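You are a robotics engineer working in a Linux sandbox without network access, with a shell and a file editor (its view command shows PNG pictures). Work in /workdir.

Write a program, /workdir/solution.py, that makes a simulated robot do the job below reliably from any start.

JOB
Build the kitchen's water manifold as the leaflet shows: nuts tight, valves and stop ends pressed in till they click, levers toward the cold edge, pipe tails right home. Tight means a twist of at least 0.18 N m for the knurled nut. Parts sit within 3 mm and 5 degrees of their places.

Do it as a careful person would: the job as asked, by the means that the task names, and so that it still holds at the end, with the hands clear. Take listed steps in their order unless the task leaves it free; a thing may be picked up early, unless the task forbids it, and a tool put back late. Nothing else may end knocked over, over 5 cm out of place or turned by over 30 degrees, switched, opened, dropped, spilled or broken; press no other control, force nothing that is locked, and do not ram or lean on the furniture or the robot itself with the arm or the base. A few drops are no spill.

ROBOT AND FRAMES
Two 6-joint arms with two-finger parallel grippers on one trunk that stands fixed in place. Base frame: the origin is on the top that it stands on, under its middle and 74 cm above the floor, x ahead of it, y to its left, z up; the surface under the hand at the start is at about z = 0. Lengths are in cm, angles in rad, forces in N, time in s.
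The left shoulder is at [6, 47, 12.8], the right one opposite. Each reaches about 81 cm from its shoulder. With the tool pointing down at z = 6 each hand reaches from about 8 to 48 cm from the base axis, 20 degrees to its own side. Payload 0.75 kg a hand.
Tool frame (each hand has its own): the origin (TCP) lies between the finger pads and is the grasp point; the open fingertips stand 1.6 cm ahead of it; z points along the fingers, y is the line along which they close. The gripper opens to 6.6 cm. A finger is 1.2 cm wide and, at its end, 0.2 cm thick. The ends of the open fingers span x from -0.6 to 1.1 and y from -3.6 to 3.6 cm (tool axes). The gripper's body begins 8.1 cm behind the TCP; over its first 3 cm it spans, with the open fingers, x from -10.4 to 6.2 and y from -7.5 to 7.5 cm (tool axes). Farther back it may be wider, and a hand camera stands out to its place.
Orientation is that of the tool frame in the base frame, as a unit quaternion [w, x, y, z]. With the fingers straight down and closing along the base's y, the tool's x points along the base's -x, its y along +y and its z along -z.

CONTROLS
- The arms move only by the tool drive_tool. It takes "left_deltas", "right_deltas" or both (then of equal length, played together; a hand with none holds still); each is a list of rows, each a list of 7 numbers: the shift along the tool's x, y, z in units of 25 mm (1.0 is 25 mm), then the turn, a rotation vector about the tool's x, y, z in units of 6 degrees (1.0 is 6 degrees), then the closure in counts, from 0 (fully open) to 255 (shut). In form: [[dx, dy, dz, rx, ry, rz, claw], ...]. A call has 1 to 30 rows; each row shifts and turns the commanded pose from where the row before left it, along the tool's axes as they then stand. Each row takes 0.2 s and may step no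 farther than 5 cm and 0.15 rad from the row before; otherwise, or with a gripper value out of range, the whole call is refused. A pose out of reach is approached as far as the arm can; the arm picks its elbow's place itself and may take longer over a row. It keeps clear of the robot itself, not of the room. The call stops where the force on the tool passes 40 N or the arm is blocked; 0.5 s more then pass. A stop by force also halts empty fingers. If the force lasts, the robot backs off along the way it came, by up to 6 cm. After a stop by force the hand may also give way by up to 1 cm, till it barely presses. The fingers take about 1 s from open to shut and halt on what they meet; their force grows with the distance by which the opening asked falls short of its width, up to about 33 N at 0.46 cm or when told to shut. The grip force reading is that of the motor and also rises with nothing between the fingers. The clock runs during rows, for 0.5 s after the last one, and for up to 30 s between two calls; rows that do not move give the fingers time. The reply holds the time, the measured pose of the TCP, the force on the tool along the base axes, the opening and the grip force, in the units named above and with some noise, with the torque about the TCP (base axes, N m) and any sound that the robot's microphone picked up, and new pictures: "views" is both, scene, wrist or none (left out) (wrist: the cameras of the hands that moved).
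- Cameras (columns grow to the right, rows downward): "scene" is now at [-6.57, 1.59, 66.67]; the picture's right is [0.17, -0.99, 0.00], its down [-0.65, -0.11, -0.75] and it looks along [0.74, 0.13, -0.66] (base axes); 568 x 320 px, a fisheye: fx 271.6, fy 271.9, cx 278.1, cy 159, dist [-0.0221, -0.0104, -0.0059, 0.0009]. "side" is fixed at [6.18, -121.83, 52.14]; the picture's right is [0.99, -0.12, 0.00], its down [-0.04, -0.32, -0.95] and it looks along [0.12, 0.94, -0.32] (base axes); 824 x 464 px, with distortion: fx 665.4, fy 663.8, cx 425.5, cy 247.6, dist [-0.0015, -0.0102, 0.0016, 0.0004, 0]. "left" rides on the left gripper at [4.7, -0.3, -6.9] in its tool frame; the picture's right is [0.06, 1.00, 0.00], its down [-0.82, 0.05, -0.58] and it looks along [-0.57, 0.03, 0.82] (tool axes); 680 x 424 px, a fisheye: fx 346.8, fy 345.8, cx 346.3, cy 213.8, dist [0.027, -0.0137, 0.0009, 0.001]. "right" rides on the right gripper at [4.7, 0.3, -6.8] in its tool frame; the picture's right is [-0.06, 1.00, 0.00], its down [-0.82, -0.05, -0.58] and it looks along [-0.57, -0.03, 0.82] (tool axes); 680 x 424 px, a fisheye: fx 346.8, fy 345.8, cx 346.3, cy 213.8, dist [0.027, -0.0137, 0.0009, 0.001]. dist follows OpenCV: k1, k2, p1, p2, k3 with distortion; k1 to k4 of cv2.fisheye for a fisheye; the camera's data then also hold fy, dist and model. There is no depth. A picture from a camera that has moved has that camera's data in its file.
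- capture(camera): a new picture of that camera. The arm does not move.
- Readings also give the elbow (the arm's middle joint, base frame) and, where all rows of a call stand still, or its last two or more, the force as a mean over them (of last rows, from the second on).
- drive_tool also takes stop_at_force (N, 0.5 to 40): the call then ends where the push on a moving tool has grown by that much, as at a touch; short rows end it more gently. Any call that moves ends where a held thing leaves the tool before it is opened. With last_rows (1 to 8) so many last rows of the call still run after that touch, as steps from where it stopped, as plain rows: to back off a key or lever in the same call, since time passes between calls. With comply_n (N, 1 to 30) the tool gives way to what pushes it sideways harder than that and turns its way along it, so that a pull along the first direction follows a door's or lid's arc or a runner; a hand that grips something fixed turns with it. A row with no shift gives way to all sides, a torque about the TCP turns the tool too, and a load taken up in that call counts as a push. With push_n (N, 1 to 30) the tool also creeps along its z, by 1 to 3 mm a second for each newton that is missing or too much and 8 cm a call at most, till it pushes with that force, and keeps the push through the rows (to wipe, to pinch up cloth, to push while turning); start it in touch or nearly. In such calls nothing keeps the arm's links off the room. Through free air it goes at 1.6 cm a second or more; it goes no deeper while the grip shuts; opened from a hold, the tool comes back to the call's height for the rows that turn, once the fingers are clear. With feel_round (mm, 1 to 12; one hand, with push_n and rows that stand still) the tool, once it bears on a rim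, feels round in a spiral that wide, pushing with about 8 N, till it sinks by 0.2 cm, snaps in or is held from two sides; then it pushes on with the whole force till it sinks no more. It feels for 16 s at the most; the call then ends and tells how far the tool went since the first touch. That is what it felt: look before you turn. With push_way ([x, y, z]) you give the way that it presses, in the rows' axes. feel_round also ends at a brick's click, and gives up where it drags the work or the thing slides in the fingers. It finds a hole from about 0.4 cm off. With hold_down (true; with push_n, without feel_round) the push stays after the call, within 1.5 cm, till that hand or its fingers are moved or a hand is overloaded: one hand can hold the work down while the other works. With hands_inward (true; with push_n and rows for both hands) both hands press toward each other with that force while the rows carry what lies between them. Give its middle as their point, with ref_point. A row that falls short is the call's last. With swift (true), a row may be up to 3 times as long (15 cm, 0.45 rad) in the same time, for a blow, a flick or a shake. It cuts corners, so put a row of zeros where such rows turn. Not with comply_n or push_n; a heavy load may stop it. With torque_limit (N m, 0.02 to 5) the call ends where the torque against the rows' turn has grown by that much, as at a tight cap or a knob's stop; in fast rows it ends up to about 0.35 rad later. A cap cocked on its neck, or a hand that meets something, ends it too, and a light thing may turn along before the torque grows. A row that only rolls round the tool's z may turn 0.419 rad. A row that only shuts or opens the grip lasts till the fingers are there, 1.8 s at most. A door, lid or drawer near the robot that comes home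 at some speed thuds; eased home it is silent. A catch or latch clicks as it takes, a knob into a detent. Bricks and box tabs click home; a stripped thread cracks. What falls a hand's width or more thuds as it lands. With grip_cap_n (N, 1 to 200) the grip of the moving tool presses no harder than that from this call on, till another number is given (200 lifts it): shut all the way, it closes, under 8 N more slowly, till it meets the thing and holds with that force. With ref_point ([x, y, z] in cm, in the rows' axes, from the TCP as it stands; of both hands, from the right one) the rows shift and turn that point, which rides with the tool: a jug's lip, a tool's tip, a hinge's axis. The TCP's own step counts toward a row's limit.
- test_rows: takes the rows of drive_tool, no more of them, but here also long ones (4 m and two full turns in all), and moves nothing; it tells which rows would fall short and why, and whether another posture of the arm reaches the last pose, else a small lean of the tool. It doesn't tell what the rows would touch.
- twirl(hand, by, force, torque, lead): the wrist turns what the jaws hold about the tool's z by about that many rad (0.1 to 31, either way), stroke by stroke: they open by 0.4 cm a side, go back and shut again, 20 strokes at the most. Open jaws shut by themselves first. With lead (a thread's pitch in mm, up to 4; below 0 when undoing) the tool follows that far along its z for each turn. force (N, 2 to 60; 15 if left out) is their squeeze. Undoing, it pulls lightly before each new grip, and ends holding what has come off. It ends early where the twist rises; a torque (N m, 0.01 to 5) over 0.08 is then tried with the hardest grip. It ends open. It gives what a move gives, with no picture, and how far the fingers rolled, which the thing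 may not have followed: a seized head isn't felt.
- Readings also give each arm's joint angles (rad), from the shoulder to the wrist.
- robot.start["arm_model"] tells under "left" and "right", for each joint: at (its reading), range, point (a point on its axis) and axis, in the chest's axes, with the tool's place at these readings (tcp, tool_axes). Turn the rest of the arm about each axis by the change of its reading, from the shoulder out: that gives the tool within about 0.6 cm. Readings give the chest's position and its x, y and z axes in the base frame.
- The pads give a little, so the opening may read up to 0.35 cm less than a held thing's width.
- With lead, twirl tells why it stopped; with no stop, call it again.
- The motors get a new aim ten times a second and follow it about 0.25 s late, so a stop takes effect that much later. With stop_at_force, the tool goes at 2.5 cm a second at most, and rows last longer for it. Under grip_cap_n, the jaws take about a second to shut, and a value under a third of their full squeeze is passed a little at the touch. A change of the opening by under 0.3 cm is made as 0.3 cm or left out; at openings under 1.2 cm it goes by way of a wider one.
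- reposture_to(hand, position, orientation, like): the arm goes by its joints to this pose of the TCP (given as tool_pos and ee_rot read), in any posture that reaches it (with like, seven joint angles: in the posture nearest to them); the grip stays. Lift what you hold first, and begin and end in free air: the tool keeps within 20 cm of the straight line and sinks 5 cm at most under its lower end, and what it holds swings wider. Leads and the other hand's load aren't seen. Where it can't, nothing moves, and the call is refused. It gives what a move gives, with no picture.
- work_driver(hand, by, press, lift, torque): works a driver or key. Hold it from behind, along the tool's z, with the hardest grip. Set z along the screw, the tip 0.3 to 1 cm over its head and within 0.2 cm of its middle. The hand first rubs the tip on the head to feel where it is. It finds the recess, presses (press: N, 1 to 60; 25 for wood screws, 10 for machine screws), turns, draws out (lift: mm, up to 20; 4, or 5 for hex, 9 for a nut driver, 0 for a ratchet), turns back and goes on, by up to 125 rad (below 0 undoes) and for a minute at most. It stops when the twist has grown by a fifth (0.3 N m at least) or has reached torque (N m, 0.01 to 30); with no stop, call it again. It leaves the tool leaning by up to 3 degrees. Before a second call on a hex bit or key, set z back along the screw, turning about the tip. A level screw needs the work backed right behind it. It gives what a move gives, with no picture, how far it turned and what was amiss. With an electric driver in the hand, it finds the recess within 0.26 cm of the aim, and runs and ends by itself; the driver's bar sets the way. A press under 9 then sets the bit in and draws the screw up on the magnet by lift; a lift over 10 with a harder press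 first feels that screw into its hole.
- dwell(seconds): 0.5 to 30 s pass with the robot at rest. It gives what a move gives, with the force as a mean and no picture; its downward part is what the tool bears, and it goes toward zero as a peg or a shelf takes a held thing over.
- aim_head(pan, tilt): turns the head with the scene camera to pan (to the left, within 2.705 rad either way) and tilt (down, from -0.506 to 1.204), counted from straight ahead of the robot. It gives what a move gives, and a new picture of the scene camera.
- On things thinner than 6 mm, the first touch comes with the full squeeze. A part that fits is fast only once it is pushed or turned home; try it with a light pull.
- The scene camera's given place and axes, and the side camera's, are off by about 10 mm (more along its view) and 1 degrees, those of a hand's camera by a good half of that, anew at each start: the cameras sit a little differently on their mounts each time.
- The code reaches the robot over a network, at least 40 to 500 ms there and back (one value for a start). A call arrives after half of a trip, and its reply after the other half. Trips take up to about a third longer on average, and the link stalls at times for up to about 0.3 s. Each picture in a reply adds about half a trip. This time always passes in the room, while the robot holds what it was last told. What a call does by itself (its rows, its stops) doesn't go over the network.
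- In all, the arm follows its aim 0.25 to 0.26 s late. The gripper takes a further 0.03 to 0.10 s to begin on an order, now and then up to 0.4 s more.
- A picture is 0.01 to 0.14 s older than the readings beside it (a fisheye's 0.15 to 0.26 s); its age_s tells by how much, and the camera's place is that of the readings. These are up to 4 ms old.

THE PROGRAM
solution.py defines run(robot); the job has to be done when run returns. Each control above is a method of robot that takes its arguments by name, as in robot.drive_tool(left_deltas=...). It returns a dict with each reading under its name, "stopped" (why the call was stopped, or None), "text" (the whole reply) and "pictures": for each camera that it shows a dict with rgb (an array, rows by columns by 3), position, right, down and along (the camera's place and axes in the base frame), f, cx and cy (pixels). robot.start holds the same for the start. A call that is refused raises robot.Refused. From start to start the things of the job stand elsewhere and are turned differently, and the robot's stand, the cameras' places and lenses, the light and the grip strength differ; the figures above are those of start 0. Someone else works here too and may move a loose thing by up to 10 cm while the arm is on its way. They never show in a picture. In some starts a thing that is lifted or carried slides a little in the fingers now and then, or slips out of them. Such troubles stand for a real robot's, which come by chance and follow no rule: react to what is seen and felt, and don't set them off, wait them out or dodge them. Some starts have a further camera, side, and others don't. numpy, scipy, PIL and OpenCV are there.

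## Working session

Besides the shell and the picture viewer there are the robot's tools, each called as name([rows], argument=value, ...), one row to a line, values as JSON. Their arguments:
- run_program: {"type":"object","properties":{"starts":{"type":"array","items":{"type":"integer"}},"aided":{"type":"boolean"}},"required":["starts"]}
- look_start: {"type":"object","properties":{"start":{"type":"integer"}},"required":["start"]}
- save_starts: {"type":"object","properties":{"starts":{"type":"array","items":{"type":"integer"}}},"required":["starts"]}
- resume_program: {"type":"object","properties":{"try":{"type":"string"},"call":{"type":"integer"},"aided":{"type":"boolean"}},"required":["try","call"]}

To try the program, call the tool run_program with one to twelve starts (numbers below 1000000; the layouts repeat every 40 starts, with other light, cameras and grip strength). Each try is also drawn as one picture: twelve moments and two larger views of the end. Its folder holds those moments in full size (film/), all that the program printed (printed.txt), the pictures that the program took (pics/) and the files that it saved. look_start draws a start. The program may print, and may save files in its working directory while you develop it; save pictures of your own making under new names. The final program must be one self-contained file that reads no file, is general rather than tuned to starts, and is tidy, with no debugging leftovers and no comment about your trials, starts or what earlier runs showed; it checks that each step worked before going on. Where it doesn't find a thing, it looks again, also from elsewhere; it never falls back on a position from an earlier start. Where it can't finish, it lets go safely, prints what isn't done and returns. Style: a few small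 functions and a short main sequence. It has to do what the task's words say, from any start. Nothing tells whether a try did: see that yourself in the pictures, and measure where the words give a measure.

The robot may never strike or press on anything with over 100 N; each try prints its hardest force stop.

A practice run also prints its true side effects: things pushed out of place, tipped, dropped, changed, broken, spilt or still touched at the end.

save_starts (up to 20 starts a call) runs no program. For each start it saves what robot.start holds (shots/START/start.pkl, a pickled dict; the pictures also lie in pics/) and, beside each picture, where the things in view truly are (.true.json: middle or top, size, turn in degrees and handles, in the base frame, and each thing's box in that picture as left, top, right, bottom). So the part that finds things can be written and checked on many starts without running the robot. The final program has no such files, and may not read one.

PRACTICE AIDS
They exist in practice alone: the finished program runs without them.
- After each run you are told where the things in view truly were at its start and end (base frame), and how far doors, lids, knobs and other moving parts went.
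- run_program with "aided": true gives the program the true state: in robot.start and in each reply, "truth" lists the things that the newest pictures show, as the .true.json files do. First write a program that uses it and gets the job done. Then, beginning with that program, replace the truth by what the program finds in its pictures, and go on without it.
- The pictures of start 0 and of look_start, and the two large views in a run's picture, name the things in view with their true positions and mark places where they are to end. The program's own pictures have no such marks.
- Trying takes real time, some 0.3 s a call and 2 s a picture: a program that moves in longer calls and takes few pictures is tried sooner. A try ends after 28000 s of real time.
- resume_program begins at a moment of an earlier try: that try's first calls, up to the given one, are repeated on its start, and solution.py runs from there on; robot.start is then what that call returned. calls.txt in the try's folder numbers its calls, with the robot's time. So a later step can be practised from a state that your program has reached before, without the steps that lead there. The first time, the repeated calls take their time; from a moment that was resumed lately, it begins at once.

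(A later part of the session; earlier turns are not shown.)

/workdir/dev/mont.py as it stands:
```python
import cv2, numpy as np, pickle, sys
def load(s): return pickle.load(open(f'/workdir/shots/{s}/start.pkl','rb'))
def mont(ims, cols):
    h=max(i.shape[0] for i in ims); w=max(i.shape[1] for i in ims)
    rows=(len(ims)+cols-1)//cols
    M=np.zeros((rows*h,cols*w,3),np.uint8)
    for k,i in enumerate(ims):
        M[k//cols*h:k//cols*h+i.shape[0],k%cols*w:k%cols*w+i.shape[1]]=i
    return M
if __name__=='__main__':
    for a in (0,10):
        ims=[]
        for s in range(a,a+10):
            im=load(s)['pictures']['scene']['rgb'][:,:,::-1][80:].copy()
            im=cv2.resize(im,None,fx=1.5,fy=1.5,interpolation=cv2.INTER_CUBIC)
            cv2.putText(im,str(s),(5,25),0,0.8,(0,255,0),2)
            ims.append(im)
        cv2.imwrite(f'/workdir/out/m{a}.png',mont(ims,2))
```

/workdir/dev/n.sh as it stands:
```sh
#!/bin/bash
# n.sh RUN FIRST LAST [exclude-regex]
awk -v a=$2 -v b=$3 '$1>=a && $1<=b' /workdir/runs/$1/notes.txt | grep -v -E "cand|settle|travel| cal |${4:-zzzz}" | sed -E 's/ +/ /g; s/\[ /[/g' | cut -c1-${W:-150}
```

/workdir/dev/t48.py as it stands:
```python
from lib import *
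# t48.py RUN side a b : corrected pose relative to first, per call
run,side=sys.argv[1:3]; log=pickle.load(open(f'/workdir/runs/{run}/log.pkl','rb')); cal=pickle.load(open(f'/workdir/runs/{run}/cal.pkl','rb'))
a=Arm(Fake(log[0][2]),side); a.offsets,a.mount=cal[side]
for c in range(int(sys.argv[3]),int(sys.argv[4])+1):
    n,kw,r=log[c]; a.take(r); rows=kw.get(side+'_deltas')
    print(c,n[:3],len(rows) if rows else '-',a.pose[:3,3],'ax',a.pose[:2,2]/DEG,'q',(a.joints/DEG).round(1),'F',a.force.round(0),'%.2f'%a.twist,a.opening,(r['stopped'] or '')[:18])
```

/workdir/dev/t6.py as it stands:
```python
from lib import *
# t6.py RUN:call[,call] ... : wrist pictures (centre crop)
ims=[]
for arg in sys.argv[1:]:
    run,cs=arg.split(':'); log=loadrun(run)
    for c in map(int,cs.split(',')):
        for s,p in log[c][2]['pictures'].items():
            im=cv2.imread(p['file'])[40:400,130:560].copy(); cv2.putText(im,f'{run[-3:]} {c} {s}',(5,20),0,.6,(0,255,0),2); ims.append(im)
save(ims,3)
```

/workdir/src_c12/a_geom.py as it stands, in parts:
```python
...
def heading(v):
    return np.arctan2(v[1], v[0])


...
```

```bash
cd /workdir; W=140 dev/n.sh 032_start237 150 162; grep -E "^(9[4-7][0-9]) " runs/032_start237/notes.txt | grep -v cand | sed -E 's/ +/ /g' | tail -9 | cut -c1-140;  grep -E "^(9[4-6][0-9]) " runs/032_start236/notes.txt | grep -v cand | sed -E 's/ +/ /g' | cut -c1-140 | tail -9; cd dev; timeout 100 python t48.py 032_start228 left 180 184; timeout 100 python t48.py 032_start237 left 158 162; timeout 100 python t6.py 032_start228:178 032_start237:153
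```

```text
150 locate plate 0.85 458 [-0.16 -0.04 0.01 0.04 0.01 -0.05] [0.04 0.01]
150 RESULT clamp -10.8 0 0.87 49 [-0. -0.02 -0.29 -0.02 0.01 -0.16]
150 checkpoint 3 t=445 cpu=89
150 plan clamp 0.15 left lean 0.16 [30.72 -1.42 3.03] False
153 spot clamp 0.95 110 [-0.2 0.09 2.49 0.27 0.12 -0.15]
161 STOP stopped in row 1 (left hand): the force on the tool passed its limit a [34.21 51.16 2.47]
161 gripped 2.88 [0.02 -0.16 0.06 -0.05 -0.06 -0.21] [0.03 -0.16 -0.1 -0.02 -0.09 -0.23]
162 MISHAP the fingers missed the clamp
162 checkpoint 3 t=470 cpu=90
966 travel right [ 32.42 -25.33 14.33] 0 19.0
967 spot pipe 0.89 52 [ 0.11 0.04 -3.57 0.07 0.14 -0.01]
969 settle [-0.14 0.02 -0.17] [-0.22 -0.06 -0.28 -0.12 0.24 -0.07] [0. 0. 0. 0. 0. 0.]
972 settle [0.55 0.33 1.31] [ 0.13 1.31 0.81 -0.35 0.18 -0.47] [-0.13 -0.06 -0.17 -0.07 0.14 0. ]
975 settle [0.35 0.52 1.24] [-0.1 1.14 0.69 -0.8 0.07 -0.47] [-0.06 1.25 0.32 -0.28 0.25 -0.28]
978 STOP stopped (right hand): the force on the tool passed its limit at 40 N ( [ 33.2 -22.13 9.63]
978 MISHAP the right arm met something
978 checkpoint 17 t=2393 cpu=298
979 travel left [34. 52. 27.] 0 3.0
952 travel right [ 38.02 -16.78 14.94] 0 10.0
953 spot pipe 0.7 49 [ 0.4 -0.36 2.83 -0.04 0.06 -0. ]
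955 settle [ 0.12 -0.12 -0.15] [ 0.15 -0.4 0.27 0.23 -0.39 -0.3 ] [0. 0. 0. 0. 0. 0.]
958 settle [0.12 0.22 0.86] [-0.13 0.92 0.27 0.11 0.01 0.15] [ 0.09 -0.4 0.16 0.14 -0.23 -0.18]
961 settle [0.33 0.04 0.83] [ 0.27 0.8 0.27 -0. 0.13 0.5 ] [ 0.01 0.52 0.32 0.21 -0.23 -0.09]
964 settle [0.16 0.14 0.82] [-0.02 0.75 0.61 0.11 -0.39 -0.3 ] [ 0.17 1.32 0.48 0.2 -0.15 0.21]
967 MISHAP the right arm does not get to its place
967 checkpoint 19 t=1980 cpu=251
968 travel left [34. 52. 27.] 0 3.0
180 dri 6 [39.06 45.21  4.91] ax [ 2.53 11.66] q [ 10.8   5.1 121.3 -17.1  54.6 100. ] F [ 2. -2.  5.] 0.02 2.95 
181 dri 5 [39.06 45.36  2.66] ax [ 2.91 11.74] q [ 10.7   7.7 123.3 -18.4  49.9 101.2] F [-2. -1. 13.] -0.00 3.0 
182 dri 1 [39.09 45.35  2.63] ax [ 3.16 11.8 ] q [ 10.7   7.7 123.3 -18.4  49.7 101.2] F [-0. -2. 23.] -0.01 3.07 
183 dri 2 [39.15 45.38  2.69] ax [ 3.28 11.71] q [ 10.6   7.5 123.4 -18.5  49.5 100.9] F [ 4. -1.  2.] 0.04 2.67 stopped in row 1 (
184 dri 2 [39.18 45.36  2.72] ax [ 3.41 11.86] q [ 10.7   7.5 123.4 -18.7  49.5 101.5] F [ 1.  1. -0.] -0.02 3.68 
158 rep - [34.09 51.18  4.67] ax [ 1.65 -3.71] q [-11.5  -2.9 131.    5.   51.3  91.4] F [2. 1. 6.] 0.03 2.94 
159 dri 5 [34.15 51.17  2.47] ax [ 1.71 -3.61] q [-11.5   0.2 132.7   5.3  46.4  90.6] F [-1. -1. 14.] 0.01 3.01 
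160 dri 1 [34.17 51.18  2.45] ax [ 1.96 -3.65] q [-11.5   0.2 132.7   5.3  46.2  90.6] F [-3. -0. 24.] 0.00 3.07 
161 dri 2 [34.21 51.16  2.47] ax [ 1.97 -3.65] q [-11.4   0.2 132.7   5.4  46.2  90.7] F [ 0. -1.  1.] 0.03 2.88 stopped in row 1 (
162 dri 2 [34.22 51.17  2.48] ax [ 1.96 -3.65] q [-11.5   0.2 132.7   5.5  46.3  90.5] F [-1.  0.  0.] -0.01 3.91 
```

View /workdir/out/a.png

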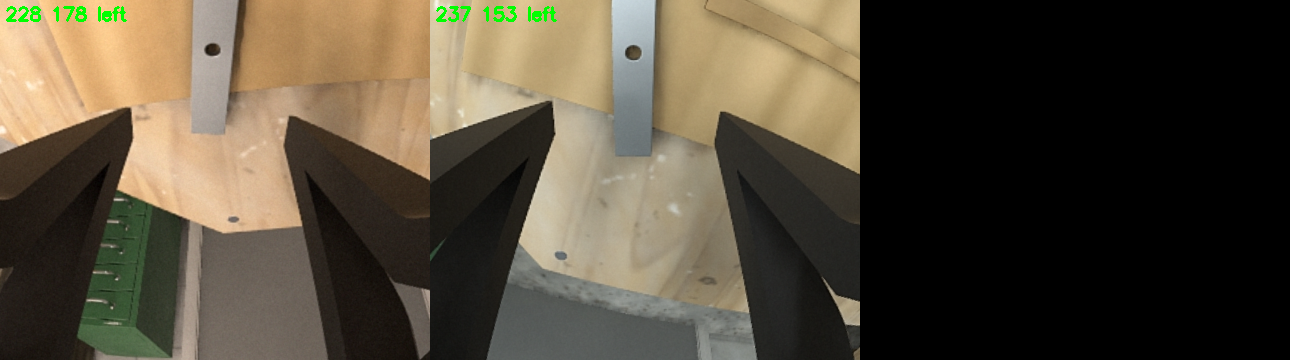

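```bash
cd /workdir; W=120 dev/n.sh 032_start235 160 262 "checkp|lever" | head -62; W=120 dev/n.sh 032_start232 500 523 "checkp"
```

```text
160 lower 0.0 [0.1 -0.13 -0.08 -0. -0.11 1.05] [0.6 -1.6 16.1] 
161 lower 8.0 [0.19 -0.06 -0.01 -0. -0.1 1.05] [-3.4 2.2 9.4] 
164 held 0.84 111 [-0.07 -1.98 0.15 -0.01 -0.01 -0.11]
164 locate plate 0.84 195 [-0.28 -0.01 0.04 0.02 -0.06 -0.04] [0.01 -0.05]
172 lower 0.0 [-0.01 0.09 0.06 0.02 -0.04 1.47] [2. -0.7 3.2] 
173 lower 0.0 [0.14 0.06 0.01 0.01 -0.06 1.12] [1.7 -1.7 11.1] 
174 lower 0.0 [0.18 -0.2 0. 0.09 -0.06 1.05] [1.3 -1.2 16.9] 
177 held 0.86 113 [-0.11 -2.97 -0.07 0.09 -0.01 -0.11]
177 locate plate 0.85 199 [-0.29 0.02 0.04 -0.03 0.04 -0. ] [-0.01 0.04]
179 lower 0.0 [-0.01 0.51 -0.19 -0.08 -0.04 1.32] [1. -1.1 2.3] 
180 lower 0.0 [0.01 0.24 -0.36 -0.02 -0.05 0.66] [0.9 -2.3 2.7] 
181 lower 0.0 [-0.11 0.16 -0.42 -0. -0.08 -0.01] [2.3 -1.8 2.7] 
182 lower 0.0 [0.23 0.26 -0.32 -0.02 -0.09 -0.41] [2.8 -2.9 11.5] 
183 lower 0.0 [0.38 0.07 -0.18 -0. -0.08 -0.44] [1.3 -1.9 19.1] 
187 locate plate 0.88 491 [-0.48 0.2 -0.29 -0.08 0.02 -0.02] [-0.07 0.02]
187 RESULT clamp 10.8 0 0.73 61 [0.03 -0.01 0.06 0.11 0.01 -0.15]
187 plan clamp 0.07 left lean 0.51 [12.8 10.89 3.11] False
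191 spot clamp 0.95 106 [-0.16 0.35 -0.04 0.01 -0.03 -0. ]
195 gripped 1.98 [-0.18 0.19 0.38 -0. 0.05 0.11] [-0.34 0.19 0.3 -0. 0.07 0.16]
199 held 0.8 132 [-0.07 -0.78 -0.18 -0.25 -0.01 0.16]
199 locate plate 0.75 337 [-0.22 0.18 -0.01 -0.04 -0.22 0.16] [-0.04 -0.21]
201 held 0.86 128 [-0.1 0.52 -0.28 0.01 -0.03 -0.04]
201 locate plate 0.82 220 [-0.29 0.13 0.08 -0.03 -0.03 0.08] [-0.02 -0.02]
203 lower 0.0 [-0.09 0.16 -0.22 -0.09 -0.1 1.29] [-0.7 0.2 6.6] 
204 lower 0.0 [-0.06 -0.08 -0.31 -0.03 -0.12 1.16] [-0.6 0. 17.8] 
205 lower 8.0 [-0.06 -0.08 -0.32 -0.02 -0.11 1.15] [0.4 3. 12.2] 
208 held 0.86 135 [-0.08 -5.42 0.01 0.06 -0.02 -0.08]
208 MISHAP the clamp has slid in the fingers
212 plan clamp 0.13 left lean 5.62 [12.8 10.62 3.26] False
214 held 0.82 131 [-0.08 -0.65 0.07 -0.04 0.03 -0.05]
214 locate plate 0.78 334 [-0.16 0.07 -0.06 0.04 -0.03 0.09] [0.03 -0.03]
216 held 0.85 133 [-0.08 0.69 0.02 0.08 -0.02 -0.1 ]
216 locate plate 0.82 229 [-0.15 0.22 -0.08 -0.03 0.01 0.08] [-0.02 0.01]
221 lower 0.0 [-0.12 -0.01 0.07 -0.07 -0.02 1.35] [-1. -0.9 2.5] 
222 lower 0.0 [-0.14 -0. -0.1 -0.07 -0.02 1.18] [0.3 -0.5 17.1] 
223 lower 8.0 [-0.17 -0.16 -0.11 -0.05 -0.01 1.17] [-1.5 5.7 8.7] 
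226 held 0.86 136 [-0.08 -2.05 -0.06 0.06 -0.03 -0.08]
226 locate plate 0.82 233 [-0.2 0.18 0.01 -0. 0.04 0.01] [-0. 0.04]
228 lower 0.0 [0.08 0.09 0.12 -0.12 -0.05 1.33] [-0.5 -0.7 2.8] 
229 lower 0.0 [0.04 -0.06 -0.06 -0.09 -0.04 1.16] [-0.7 0.2 17.9] 
230 lower 8.0 [0.04 -0.06 -0.06 -0.09 -0.05 1.16] [-0.3 0.8 13.1] 
233 held 0.84 134 [-0.06 -2.22 0.02 0.09 0. -0.18]
233 locate plate 0.8 284 [-0.19 0.24 -0.04 -0. -0.03 0.06] [-0. -0.03]
235 lower 0.0 [-0.01 0.18 -0.07 -0.1 0.03 1.28] [0.5 -0.6 2.8] 
236 lower 0.0 [0.04 0.09 -0.09 -0.11 0.02 1.11] [-0.2 -0.7 16.5] 
237 lower 8.0 [0.02 0.1 -0.28 -0.06 0.01 0.91] [-1.3 4.6 6.5] 
238 lower 8.0 [0.04 0.26 -0.27 -0.08 0.02 0.89] [-1.1 3.8 10.5] 
241 held 0.75 146 [0.11 -16.25 -0.19 0.25 -0.01 -0.28]
241 MISHAP the clamp has slid in the fingers
245 plan clamp 1.41 left lean 26.19 [12.8 10.64 3.24] False
247 held 0.73 139 [-0.01 -1.01 -0.14 0.18 -0.02 -0.34]
247 locate plate 0.82 320 [-0.22 0.31 -0.16 0.01 -0. 0.03] [0.01 -0. ]
249 held 0.75 139 [-0.11 1.33 0.01 0.07 -0.04 -0.36]
249 locate plate 0.77 326 [-0.3 0.35 0.04 -0.03 -0.01 0.02] [-0.03 -0.01]
257 lower 0.0 [-0.2 -0.1 -0.01 0.02 0.02 1.53] [-0.1 -2. 2.3] 
258 lower 0.0 [-0.22 -0.1 -0.06 0.02 0.03 0.97] [0.6 -3. 3.2] 
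259 lower 0.0 [-0.2 0.07 -0.03 0.05 0.04 0.4 ] [0.5 -2.9 3.5] 
260 lower 0.0 [-0.13 0.15 -0.08 0.02 0.03 -0.13] [0.1 -3.7 2.7] 
261 lower 0.0 [-0.15 0.15 -0.11 0.04 0.04 -0.44] [0.1 -4.5 12.1] 
262 lower 8.0 [-0.15 0.15 -0.11 0.04 0.04 -0.44] [-1. 0.7 14.7] 
500 lower 8.0 [-0.03 0.43 -0.2 -0.09 0.02 0.52] [-4.5 -10.3 4.5] 
501 lower 8.0 [0.13 0.44 -0.22 -0.09 0.04 0.46] [-5.3 -13.4 6.9] 
502 lower 12.0 [0.05 0.35 -0.21 -0.11 0.01 0.39] [-0.7 -2.5 12.6] 
503 held 0.53 191 [0.29 -1.09 -0.23 -0.04 -0.05 -0.06]
503 lever 0.38 45.16
504 poke 19.0 [0.09 0.02 0.37] [-3.1 -9.4 15.4] False held
505 poke 22.0 [0.05 -0.05 -0.04] [3.4 6.2 21.6] True held
509 locate plate 0.79 453 [-0.18 0.31 0.33 -0. 0.08 -0.06] [0. 0.07]
509 lever 0.33 -18.76
509 RESULT blue valve -7.2 -4.0 0.81 92 [0.29 0.26 -18.91 -0.08 0.05 -0.14]
509 cold edge 1 [0. -0.25 0. ] 0.25
512 locate plate 0.7 904 [-0.09 0. -0.32 -0.12 -0.03 -0.08] [-0.12 -0.03]
512 lever 0.3 0.0
512 RESULT blue valve -7.2 -4.0 0.63 116 [0.46 0.66 -18.73 0.08 0.11 0.09]
512 plan blue valve 0.02 left lean 0.07 [26.37 10.52 4.17] False
517 spot blue valve 0.81 103 [0.79 0.9 -0.01 -0.16 0.05 0.03]
522 gripped 2.95 [0.12 -2.24 0.27 -0.23 -0.29 -1.03] [0.56 -2.42 0.44 -0.3 -0.6 -1.01]
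523 MISHAP the fingers missed the blue valve
```

```bash
cd /workdir/dev; timeout 100 python t6.py 032_start232:503,509,512,517; cat /workdir/runs/03[12]_*/notes.txt | grep " lever " | awk '{s=$3; a=$4<0?-$4:$4; b=(s<=0.3)?"none":(s<0.35)?".30":(s<0.4)?".35":(s<0.45)?".40":(s<0.5)?".45":(s<0.6)?".5":".6+"; n[b]++; if(a>6) m[b]++; if(a>12) k[b]++} END{for(b in n) print b,n[b],m[b]+0,k[b]+0}' | sort; W=120 ./n.sh 032_start232 523 600 "checkp|lower|held|locate" | head -20
```

```text
.30 27 8 5
.35 44 13 8
.40 66 7 1
.45 73 11 8
.5 219 7 3
.6+ 387 7 4
none 106 4 1
523 MISHAP the fingers missed the blue valve
566 SURVEY missing {}
566 plan blue valve 0.07 left lean 0.07 [26.37 10.52 4.17] False
569 spot blue valve 0.75 106 [0.5 0.45 -0.02 -0. 0.04 0.02]
577 gripped 2.46 [0.57 -1.99 0.03 -0.22 -0.07 -1.02] [0.36 -2.15 0.23 -0.3 0.12 -0.87]
591 lever 0.47 48.82
591 RESULT blue valve -7.2 -4.0 0.83 104 [0.03 0.37 48.88 -0.04 -0.03 0.09]
591 cold edge 0 [0. 0. 0.] 0.0
594 lever 0.3 0.0
594 RESULT blue valve -7.2 -4.0 0.68 118 [0.43 0.4 49.26 0.01 -0.17 0.41]
594 plan blue valve 0.04 left lean 0.15 [26.3 10.47 4.19] False
597 spot blue valve 0.71 116 [0.11 0.44 0.01 0.01 0.01 0.04]
```

View /workdir/out/a.png

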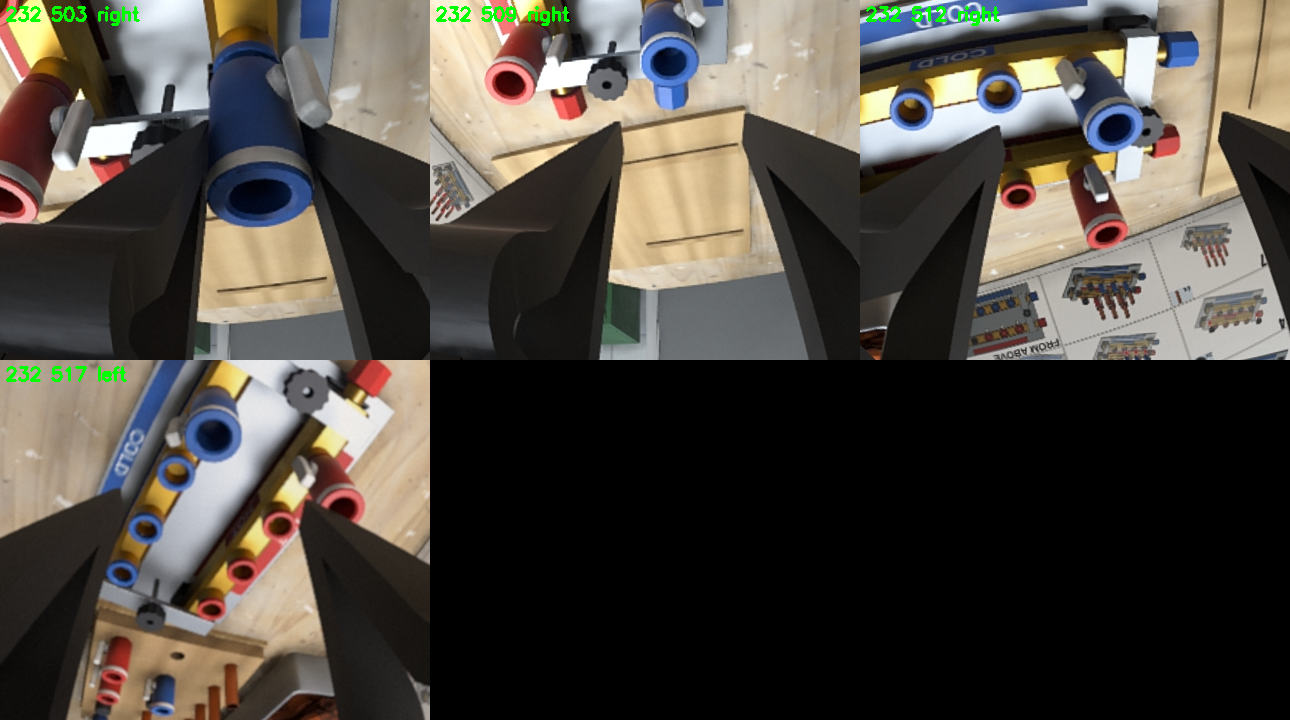

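```bash
cd /workdir/dev; W=120 ./n.sh 032_start232 465 499 "checkp|lower|locate|mouth" | head -20; W=120 ./n.sh 032_start232 591 630 "checkp|lower|locate|mouth" | head -20; grep -E "^6[0-9] +cand blue" ../runs/032_start232/notes.txt | head -5; timeout 100 python - <<'E'
from lib import *
d=pickle.load(open(sorted(glob.glob('/workdir/runs/032_start232/ck*.pkl'),key=lambda f:int(f.split('ck')[-1][:-4]))[0],'rb'))
for n,p in d['loose']:
    if 'valve' in n: print(n,p[:3,3],heading(p[:,0])/DEG)
E
```

```text
465 held 0.69 203 [0.42 -0.25 0.08 -0.07 -0.01 0.16]
465 lever 0.57 0.08
466 poke 19.0 [-0.07 -0.04 0.77] [1.5 2.2 16.5] False held
467 poke 22.0 [-0.13 -0.05 0.73] [4.4 13.3 21.9] False held
468 poke 25.0 [-0.2 -0.11 0.38] [7.1 14.4 25.3] True held
472 lever 0.46 0.08
472 RESULT red valve -7.2 4.0 0.72 122 [0.22 0.09 0.92 0.16 -0.24 0.19]
472 cold edge 1 [0. -0.25 0. ] 0.25
475 lever 0.56 -0.0
475 RESULT red valve -7.2 4.0 0.67 130 [0.8 0.35 1.03 0.13 -0.22 0.26]
475 plan blue valve 1.49 right lean 16.06 [26.35 10.41 4.13] False
478 spot blue valve 0.69 126 [1.03 0.43 0.61 -0.08 -0.01 -0.01]
478 lever 0.48 -0.09
482 gripped 2.52 [0.18 0.37 0.29 0.09 -0.07 0.08] [0.29 0.06 0.26 0.1 -0.09 0.18]
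485 held 0.59 229 [-0.7 0.32 0.65 -0.01 0.04 -0.12]
485 lever 0.39 -2.85
487 held 0.55 233 [-0.37 -0.07 0.25 0.1 -0.02 -0.08]
487 lever 0.47 -38.49
591 lever 0.47 48.82
591 RESULT blue valve -7.2 -4.0 0.83 104 [0.03 0.37 48.88 -0.04 -0.03 0.09]
591 cold edge 0 [0. 0. 0.] 0.0
594 lever 0.3 0.0
594 RESULT blue valve -7.2 -4.0 0.68 118 [0.43 0.4 49.26 0.01 -0.17 0.41]
594 plan blue valve 0.04 left lean 0.15 [26.3 10.47 4.19] False
597 spot blue valve 0.71 116 [0.11 0.44 0.01 0.01 0.01 0.04]
601 gripped 2.5 [0.06 0.32 0.13 -0.05 0.17 0.05] [-0.05 0.33 0.13 -0.04 0.16 0.14]
605 poke 19.0 [0.04 0.14 0.22] [1.6 -4.5 24.5] False held
606 poke 22.0 [0.01 0.14 0.21] [0.3 -1.2 24.6] False held
607 poke 25.0 [-0.01 0.12 0.19] [0.2 -2.8 26.3] False held
608 poke 28.0 [-0.04 0.14 0.18] [-1.9 4.4 21.3] False held
609 poke 31.0 [-0.05 0.15 0.16] [0.8 -3.9 29.9] False held
610 poke 34.0 [-0.06 0.15 0.15] [1.4 -1.7 31. ] False held
611 poke 37.0 [-0.05 0.18 0.11] [1.8 -3.6 33.3] False held
612 poke 40.0 [-0.05 0.18 0.07] [1.4 -3.1 33.1] False held
616 lever 0.36 2.03
616 RESULT blue valve -7.2 -4.0 0.76 105 [0.04 0.09 2.56 -0.01 0.02 0. ]
616 cold edge 0 [0. 0. 0.] 0.0
619 lever 0.55 -0.26
66    cand blue valve 0.88 184 [ 31.93 -21.86   4.09] 1.0
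66    cand blue valve 0.86 206 [ 31.97 -16.62   4.08] 1.0
66    cand blue valve 0.8 217 [ 25.47 -38.29   4.06] 1.0
red valve [ 25.96 -22.04   1.11] -89.68045898171943
red valve [ 25.92 -16.64   1.12] -89.33085119190196
red valve [ 25.96 -27.47   1.03] -89.42933675346215
blue valve [ 32.49 -21.7    1.1 ] -87.29456873735302
blue valve [ 32.61 -16.67   1.09] -90.66019229605905
blue valve [ 25.98 -38.2    1.05] -88.33363107230025
```

```bash
cd /workdir; wc -l src/*.py; cat src/j_moves.py
```

```text
   74 src/a_geom.py
  121 src/b_shapes.py
   86 src/c_parts.py
  205 src/d_sight.py
  228 src/e_arm.py
   88 src/f_calib.py
   83 src/g_kinds.py
  224 src/h_bench.py
  117 src/i_plan.py
  312 src/j_moves.py
  242 src/k_job.py
    2 src/z_main.py
 1782 total
# ---------------------------------------------------------------- moves

SLIPS = [shift(x, 0, z) @ turn(y=angle * DEG) for x, z in ((0, 0), (0.7, 0), (-0.7, 0), (0, 0.7), (0, -0.7))
         for angle in range(-48, 49, 12)]
TRIES = [(0, 0), (0, 0), (0.16, 0), (-0.16, 0), (0, 0.14), (0, -0.14), (0.32, 0), (-0.32, 0)]


def bulk(arm):
    """Points of the hand and of what it holds, in the tool's frame."""
    points = hand_points(round(arm.opening * 2) / 2)
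    return np.vstack([points, apply(inv(arm.hold), KINDS[arm.held.name].points)]) if arm.held else points


def travel(bench, arm, goal, **options):
    """Goes to the goal, or as little above it as need be, by a short way that keeps clear of everything."""
    def lifted(pose, height, hub=None):
        x, y, z = pose[:3, 3]
        return arm.within_reach(shift(*np.subtract(hub or (x, y), (x, y)), max(0, height - z)) @ pose)

    def price(path):
        poses = np.array([arm.pose_at(q) for q in path])
        headroom = relief.headroom(points @ poses[:, :3, :3].swapaxes(1, 2) + poses[:, None, :3, 3], 1.8).min(1)
        return len(path) + 10 * np.maximum(0, 1.5 - headroom).sum() + 500 * max(0, -0.05 - arm.room(poses).min())

    relief, points, start = Relief(bench.obstacles(arm.held)), bulk(arm), arm.pose_at(arm.aim)
    goal = arm.within_reach(goal)
    goal = lifted(goal, goal[2, 3] + min(6, 0.7 - relief.headroom(apply(goal, points), 0.6).min()))
    arm.align()
    arm.trim = np.zeros(6)
    paths = [arm.path([lifted(start, height), *(lifted(end, height, hub) for end in (start, goal) if hub),
                       lifted(goal, height), goal])
             for hub in (None, (30, 18 * arm.sign)) for height in (0, 12, 15, 18, 21, 24, 28)]
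    note("  travel", arm.side, goal[:3, 3], np.argmin([price(p) for p in paths]), min(map(price, paths)))
    arm.follow(min(paths, key=price), **options)


def look(bench, arm, goal):
    travel(bench, arm, goal, rest=2, views="wrist")
    return View(arm)


def check_hold(bench, arm, view):
    """Learns from the view how the held part sits in the fingers, in which it may have slid or swung. Returns whether
    it has done so. A small shift along the line of sight alone is not believed, as one view tells distance poorly."""
    pad, part = arm.pose @ shift(*PAD), arm.held
    seen = best_fit(part, view, bench.things(part), (0.01, 0.04, 0.02, 0.3, 0.05, 0.3), pad,
                    pad @ SLIPS @ inv(pad) @ part.pose, 0.33 if part.name == "nut" else 0.55)
    slip = gap(pad, seen.pose @ inv(part.pose) @ pad)
    note("  held", seen.support, seen.seen, slip / U)
    sight, moved = unit(middle(part) - view.pose[:3, 3]), middle(seen) - middle(part)
    if norm(np.cross(moved, sight)) < 0.15 and norm(moved) < 0.5:
        seen.pose = shift(*-(moved @ sight) * sight) @ seen.pose
    part.pose = seen.pose @ lever_turn(seen, view, bench.things(part))
    arm.hold = inv(part.pose) @ arm.pose
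    return norm(slip[:3]) > 5 * DEG or norm(slip[3:]) > 0.6


def from_cold_edge(bench, valve):
    """A view of a seated valve in which its lever shows against its body."""
    ahead = heading(bench.plate.pose[:, 1])
    ways = np.array(list(product((0, -0.35, 0.35), (0, -0.25, 0.25), (0, 0.25, 0.5))))
    goals = np.array([facing(middle(valve), ahead + swing, 0.15 - back, 17, roll, 0.34 + back) for swing, roll, back in ways])
    prices = abs(ways).sum(1) + Relief(bench.obstacles()).crowding(goals, hand_points(FULL_OPENING))
    prices = np.array([prices + 10 * np.maximum(0, 0.15 - arm.room(goals)) + 0.3 * arm.at_home() for arm in bench.arms])
    side, way = np.unravel_index(prices.argmin(), prices.shape)
    note("  cold edge", side, ways[way], prices.min())
    take_turn(bench, bench.arms[side])
    travel(bench, bench.arms[side], goals[way])
    bench.arms[side].grip(FULL_OPENING, views="wrist")
    return View(bench.arms[side])


def survey(bench):
    """Looks over the whole bench, after repeated mishaps from other places than before."""
    views = []
    for arm in bench.arms:
        arm.grip(FULL_OPENING)
        for lookout in LOOKOUTS[arm.side]:
            spots = lookout + np.random.uniform(-1, 1, (20, 3)) * (7, 7, 50) * (bench.failures > 1)
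            goals = [arm.within_reach(facing(np.array([x, y, 0]), azimuth * DEG, 0.1, 34)) for x, y, azimuth in spots]
            views.append(look(bench, arm, max(goals, key=lambda goal: min(arm.room(goal), 0.15))))
        travel(bench, arm, arm.home)
    bench.recognise(views)


def way_up(tool):
    """The steepest way along the pads."""
    return unit(UP - tool[2, 1] * tool[:3, 1])


def aloof(tool):
    """A pose that is clear of a part between the fingers, and has it in view."""
    return shift(*2.5 * way_up(tool)) @ tool @ shift(z=-6.5)


def grasp(arm, part, hold, way):
    """Comes to the part against the way and grips it."""
    tool, width = part.pose @ hold["pose"], hold["width"]
    arm.grip(width + SPARE)
    arm.settle(shift(*2.5 * way) @ tool, way, 0.12)
    arm.move(tool, pace=0.5)
    short = way @ (arm.pose - tool)[:3, 3]
    if short > 0.12:
        arm.move(shift(*-short * way) @ tool)
    miss = gap(tool, arm.pose)
    arm.grip(0)
    note("  gripped", arm.opening, miss / U, gap(tool, arm.pose) / U)
    if abs(arm.opening + 0.1 - width) > 0.4:
        arm.grip(max(width, arm.opening) + SPARE)
        raise Mishap(f"the fingers missed the {part.name}")
    arm.held, arm.hold, arm.width = part, hold["pose"] @ step(miss * (0, 1, 0, 1, 0, 1)), width


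def release(arm, way):
    arm.bear(0)
    arm.held = None
    arm.grip(arm.width + SPARE)
    arm.move(shift(*way) @ arm.pose_at(arm.aim), pace=1.0)


def take_turn(bench, arm):
    """Sends the other arm home."""
    idle = other(bench, arm)
    if not idle.at_home():
        travel(bench, idle, idle.home)


def lookalikes(part):
    """Poses in which a part may truly rest when it seems from afar to rest as it does, and the support that rules them out."""
    if part.name in ("nut", "stop end"):
        spins = [np.eye(4), turn(x=np.pi),
                 *(turn(z=yaw) @ turn(y=tilt) for yaw in turns(30) for tilt in (np.pi / 2, ON_BOSS))]
        return [shift(*middle(part) + (x, y, 0)) @ spin @ shift(z=-part.high[2] / 2)
                for spin in spins for x, y in product((-0.4, 0.4), repeat=2)], 0.7
    poses = [part.pose @ shift(x) for x in np.arange(-part.high[0], part.high[0] + 0.1, 1.2)]
    return poses + [part.pose @ overturned(2.3)] * (part.name == "clamp"), 0.88


def spot(bench, arm, part, hold):
    """Looks at the part from where the hand is about to take it, and learns how it truly rests."""
    take_turn(bench, arm)
    arm.grip(hold["width"] + 2.5)
    view, seat = look(bench, arm, aloof(part.pose @ hold["pose"])), bench.seat_of(part)
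    seen = best_fit(part, view, bench.things(part), (0.03, 0.03, 0.01 if seat else 0.2, 0.6, 0.6, 0.12),
                    shift(*middle(part)), *() if seat else lookalikes(part))
    note("  spot", part.name, seen.support, seen.seen, gap(shift(*middle(part)), seen.pose @ inv(part.pose) @ shift(*middle(part))) / U)
    if seen.support < 0.42 or norm(middle(seen) - middle(part)) > 1.5:
        raise Mishap(f"the {part.name} is not where it was")
    part.pose = seen.pose if seat else seen.pose @ lever_turn(seen, view, bench.things(part))


def pick(route, arm, hold):
    """Grips the part and lifts it, unless it is one that is screwed or pushed in and has entered its seat.
    Returns False instead if a close look shows that the hold is much worse than planned."""
    part, planned = route.part, route.effort(arm, route.part.pose[None], hold[None])
    spot(route.bench, arm, part, hold)
    if route.effort(arm, part.pose[None], hold[None]) > planned + 1.2 + route.whim:
        note("  replan", planned, route.effort(arm, part.pose[None], hold[None]))
        return False
    seat = route.bench.seat_of(part)
    grasp(arm, part, hold, way_up(part.pose @ hold["pose"]))
    if not seat or seat.step < NUTS:
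        arm.move(shift(z=2.5) @ part.pose @ arm.hold, pace=0.6)
    return True


def hand_over(bench, giver, hub, hold):
    part, taker = giver.held, other(bench, giver)
    take_turn(bench, giver)
    if check_hold(bench, giver, look(bench, giver, hub @ giver.hold)):
        return
    taker.grip(hold["width"] + 2.5)
    travel(bench, taker, part.pose @ hold["pose"] @ shift(z=-12))
    taker.move(part.pose @ hold["pose"] @ shift(z=-6), rest=2, views="wrist")
    view, others = View(taker), [Thing("fingers", fingers(giver.opening), giver.pose)]
    seen = fit(part, [view], others, [0.03] * 3 + [0.5] * 3, 1.0)
    note("  offered", seen.support, seen.seen, gap(part.pose, seen.pose) / U)
    part.pose = seen.pose @ lever_turn(seen, view, others)
    grasp(taker, part, hold, -(part.pose @ hold["pose"])[:3, 2])
    release(giver, -9 * giver.pose[:3, 2])
    travel(bench, giver, giver.home)


def sink(arm, goal, force):
    """Lets the hand down toward the goal till it sticks and bears this force, or is pushed aside. It goes by steps
    and, once it meets resistance, by pressing. Returns its height above the goal."""
    start, height, stride = arm.pose, arm.pose[2, 3] - goal[2, 3], 0.55
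    while height > -0.8 and norm((arm.pose - start)[:2, 3]) < 0.45 and arm.press <= force + 10:
        if arm.press:
            arm.bear(arm.press)
        else:
            arm.glide(arm.joints_for(shift(z=height - stride) @ goal))
        before, height = height, arm.pose[2, 3] - goal[2, 3]
        stuck = before - height < 0.1
        note("  lower", float(arm.press), gap(goal @ inv(arm.hold), arm.held.pose) / U if arm.held else gap(goal, arm.pose) / U, arm.force, "snap" * arm.clicked)
        if stuck and arm.force[2] > force:
            break
        if arm.press:
            arm.press += 4 * stuck
        elif arm.force[2] > (7 if stuck else 12) or stride > 1.2:
            arm.aim, arm.press = arm.joints, 8
        else:
            stride += 0.25 * stuck
    return height


def shove(arm, goal):
    """Presses straight down, harder step by step, till there is a click."""
    for force in range(19, 41, 3):
        if arm.clicked or norm(arm.force) > 34 or arm.pose[2, 3] < goal[2, 3] - 0.7:
            break
        arm.bear(force)
        note("  poke", float(arm.press), (arm.pose - goal)[:3, 3], arm.force, arm.clicked, "held" * bool(arm.held))


def withstands_pull(arm):
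    """Tells whether the held part stays down under a light pull."""
    arm.bear(0)
    limit = arm.pose[2, 3] + 0.4
    for _ in range(2):
        if arm.pose[2, 3] < limit:
            arm.bear(-8)
            note("  pull", arm.pose[2, 3] - limit + 0.4, arm.force)
    stays = arm.pose[2, 3] < limit
    arm.bear(0)
    return stays


def take_aim(bench, arm, place, site):
    """Checks the hold and the site in the newest picture; returns where the place truly is."""
    view = View(arm)
    if check_hold(bench, arm, view):
        raise Mishap(f"the {arm.held.name} has slid in the fingers")
    return bench.centred(bench.locate(site, view) @ place, site, view) if site else place


def confirm_entry(bench, arm, place, short):
    """Makes sure that a part has gone down into its bore with the hand, and has not given way in the fingers."""
    if arm.held.name in PEG_FEET and not arm.clicked:
        arm.grip(0, views="wrist")
        if check_hold(bench, arm, View(arm)):
            miss = gap(place, arm.held.pose)
            if norm(miss[:2]) > 0.2 or miss[5] > short + 0.3:
                raise Mishap(f"the {arm.held.name} has given way in the fingers")


def enter(bench, arm, place, site, force, short):
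    """Brings the held part down to its place in the site, the things that are to take it, till it is at most
    this much short of it. It aims anew whenever it lands on a rim. Returns the true place."""
    entry = max(0, -Relief(bench.obstacles(arm.held)).headroom(apply(place, KINDS[arm.held.name].points), 0.45).min())
    look(bench, arm, shift(z=entry + 1) @ place @ arm.hold @ shift(-1.5, 0, -3.5))
    place = take_aim(bench, arm, place, site)
    arm.move(shift(z=entry + 2.7) @ place @ arm.hold, pace=1.5)
    for offset in TRIES:
        arm.move(shift(z=entry + 0.8) @ place @ arm.hold, pace=0.6, rest=1, views="wrist")
        place = take_aim(bench, arm, place, site)
        aside = shift(*turn(z=heading(arm.pose[:, 0]))[:2, :2] @ offset)
        goal = aside @ place @ arm.hold
        arm.settle(shift(z=entry + 0.7) @ goal, UP, 0.08, inv(arm.hold)[:3, 3])
        if -0.8 < sink(arm, goal, force) < short:
            confirm_entry(bench, arm, place, short)
            return aside @ place
        arm.bear(0)
        arm.move(shift(z=max(1.5, goal[2, 3] + entry + 0.8 - arm.pose[2, 3])) @ arm.pose, pace=0.6)
    raise Mishap(f"the {arm.held.name} does not go in")


def set_aside(bench, arm, place):
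    part = arm.held
    place = enter(bench, arm, place, [bench.rack] if part.name in PEG_FEET else [], 7, 0.7)
    release(arm, 2.5 * way_up(arm.pose))
    part.pose = place
    arm.move(arm.pose_at(arm.aim) @ shift(z=-5))


def lay_down(bench, arm):
    """Lets go of the held part just above a bare spot of the bench, with as much room round it as can be had."""
    part, tool, relief = arm.held, hand_pose((0, 0, 0), 0), Relief(bench.obstacles(arm.held))
    tool[2, 3] = 0.3 - apply(tool, bulk(arm))[:, 2].min()
    for margin in 6, 3, 1.5:
        goals = bench.bare_spots(apply(tool, bulk(arm)), relief, margin) @ tool
        if arm.room(goals).max(initial=0) > 0.1:
            goal = goals[arm.room(goals).argmax()]
            travel(bench, arm, shift(z=3) @ goal)
            arm.move(goal, pace=0.5)
            break
    release(arm, 6 * UP)
    part.pose = shift(z=-lowest(part)) @ part.pose


def carry(bench, part, targets):
    """Gets the part into a hand that can bring it to one of the targets; returns that arm and target."""
    for _ in range(8):
        route = Route(bench, part, targets)
        cost, *plan = route.plan()
        if cost == np.inf:
            break
        arm, hold, place, taken = plan
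        note("plan", part.name, cost, arm.side, "lean", place is None or np.arccos(-(place @ hold["pose"])[2, 2]) / DEG, place is None or place[:3, 3], taken is not None)
        if arm.held is not part and not pick(route, arm, hold):
            continue
        if place is None:
            lay_down(bench, arm)
        elif taken is not None:
            hand_over(bench, arm, place, taken)
        elif norm(place[:3, 3] - targets[0, :3, 3]) > 0.1:
            set_aside(bench, arm, place)
        else:
            return arm, place
    raise Mishap(f"the {part.name} is out of reach")
```

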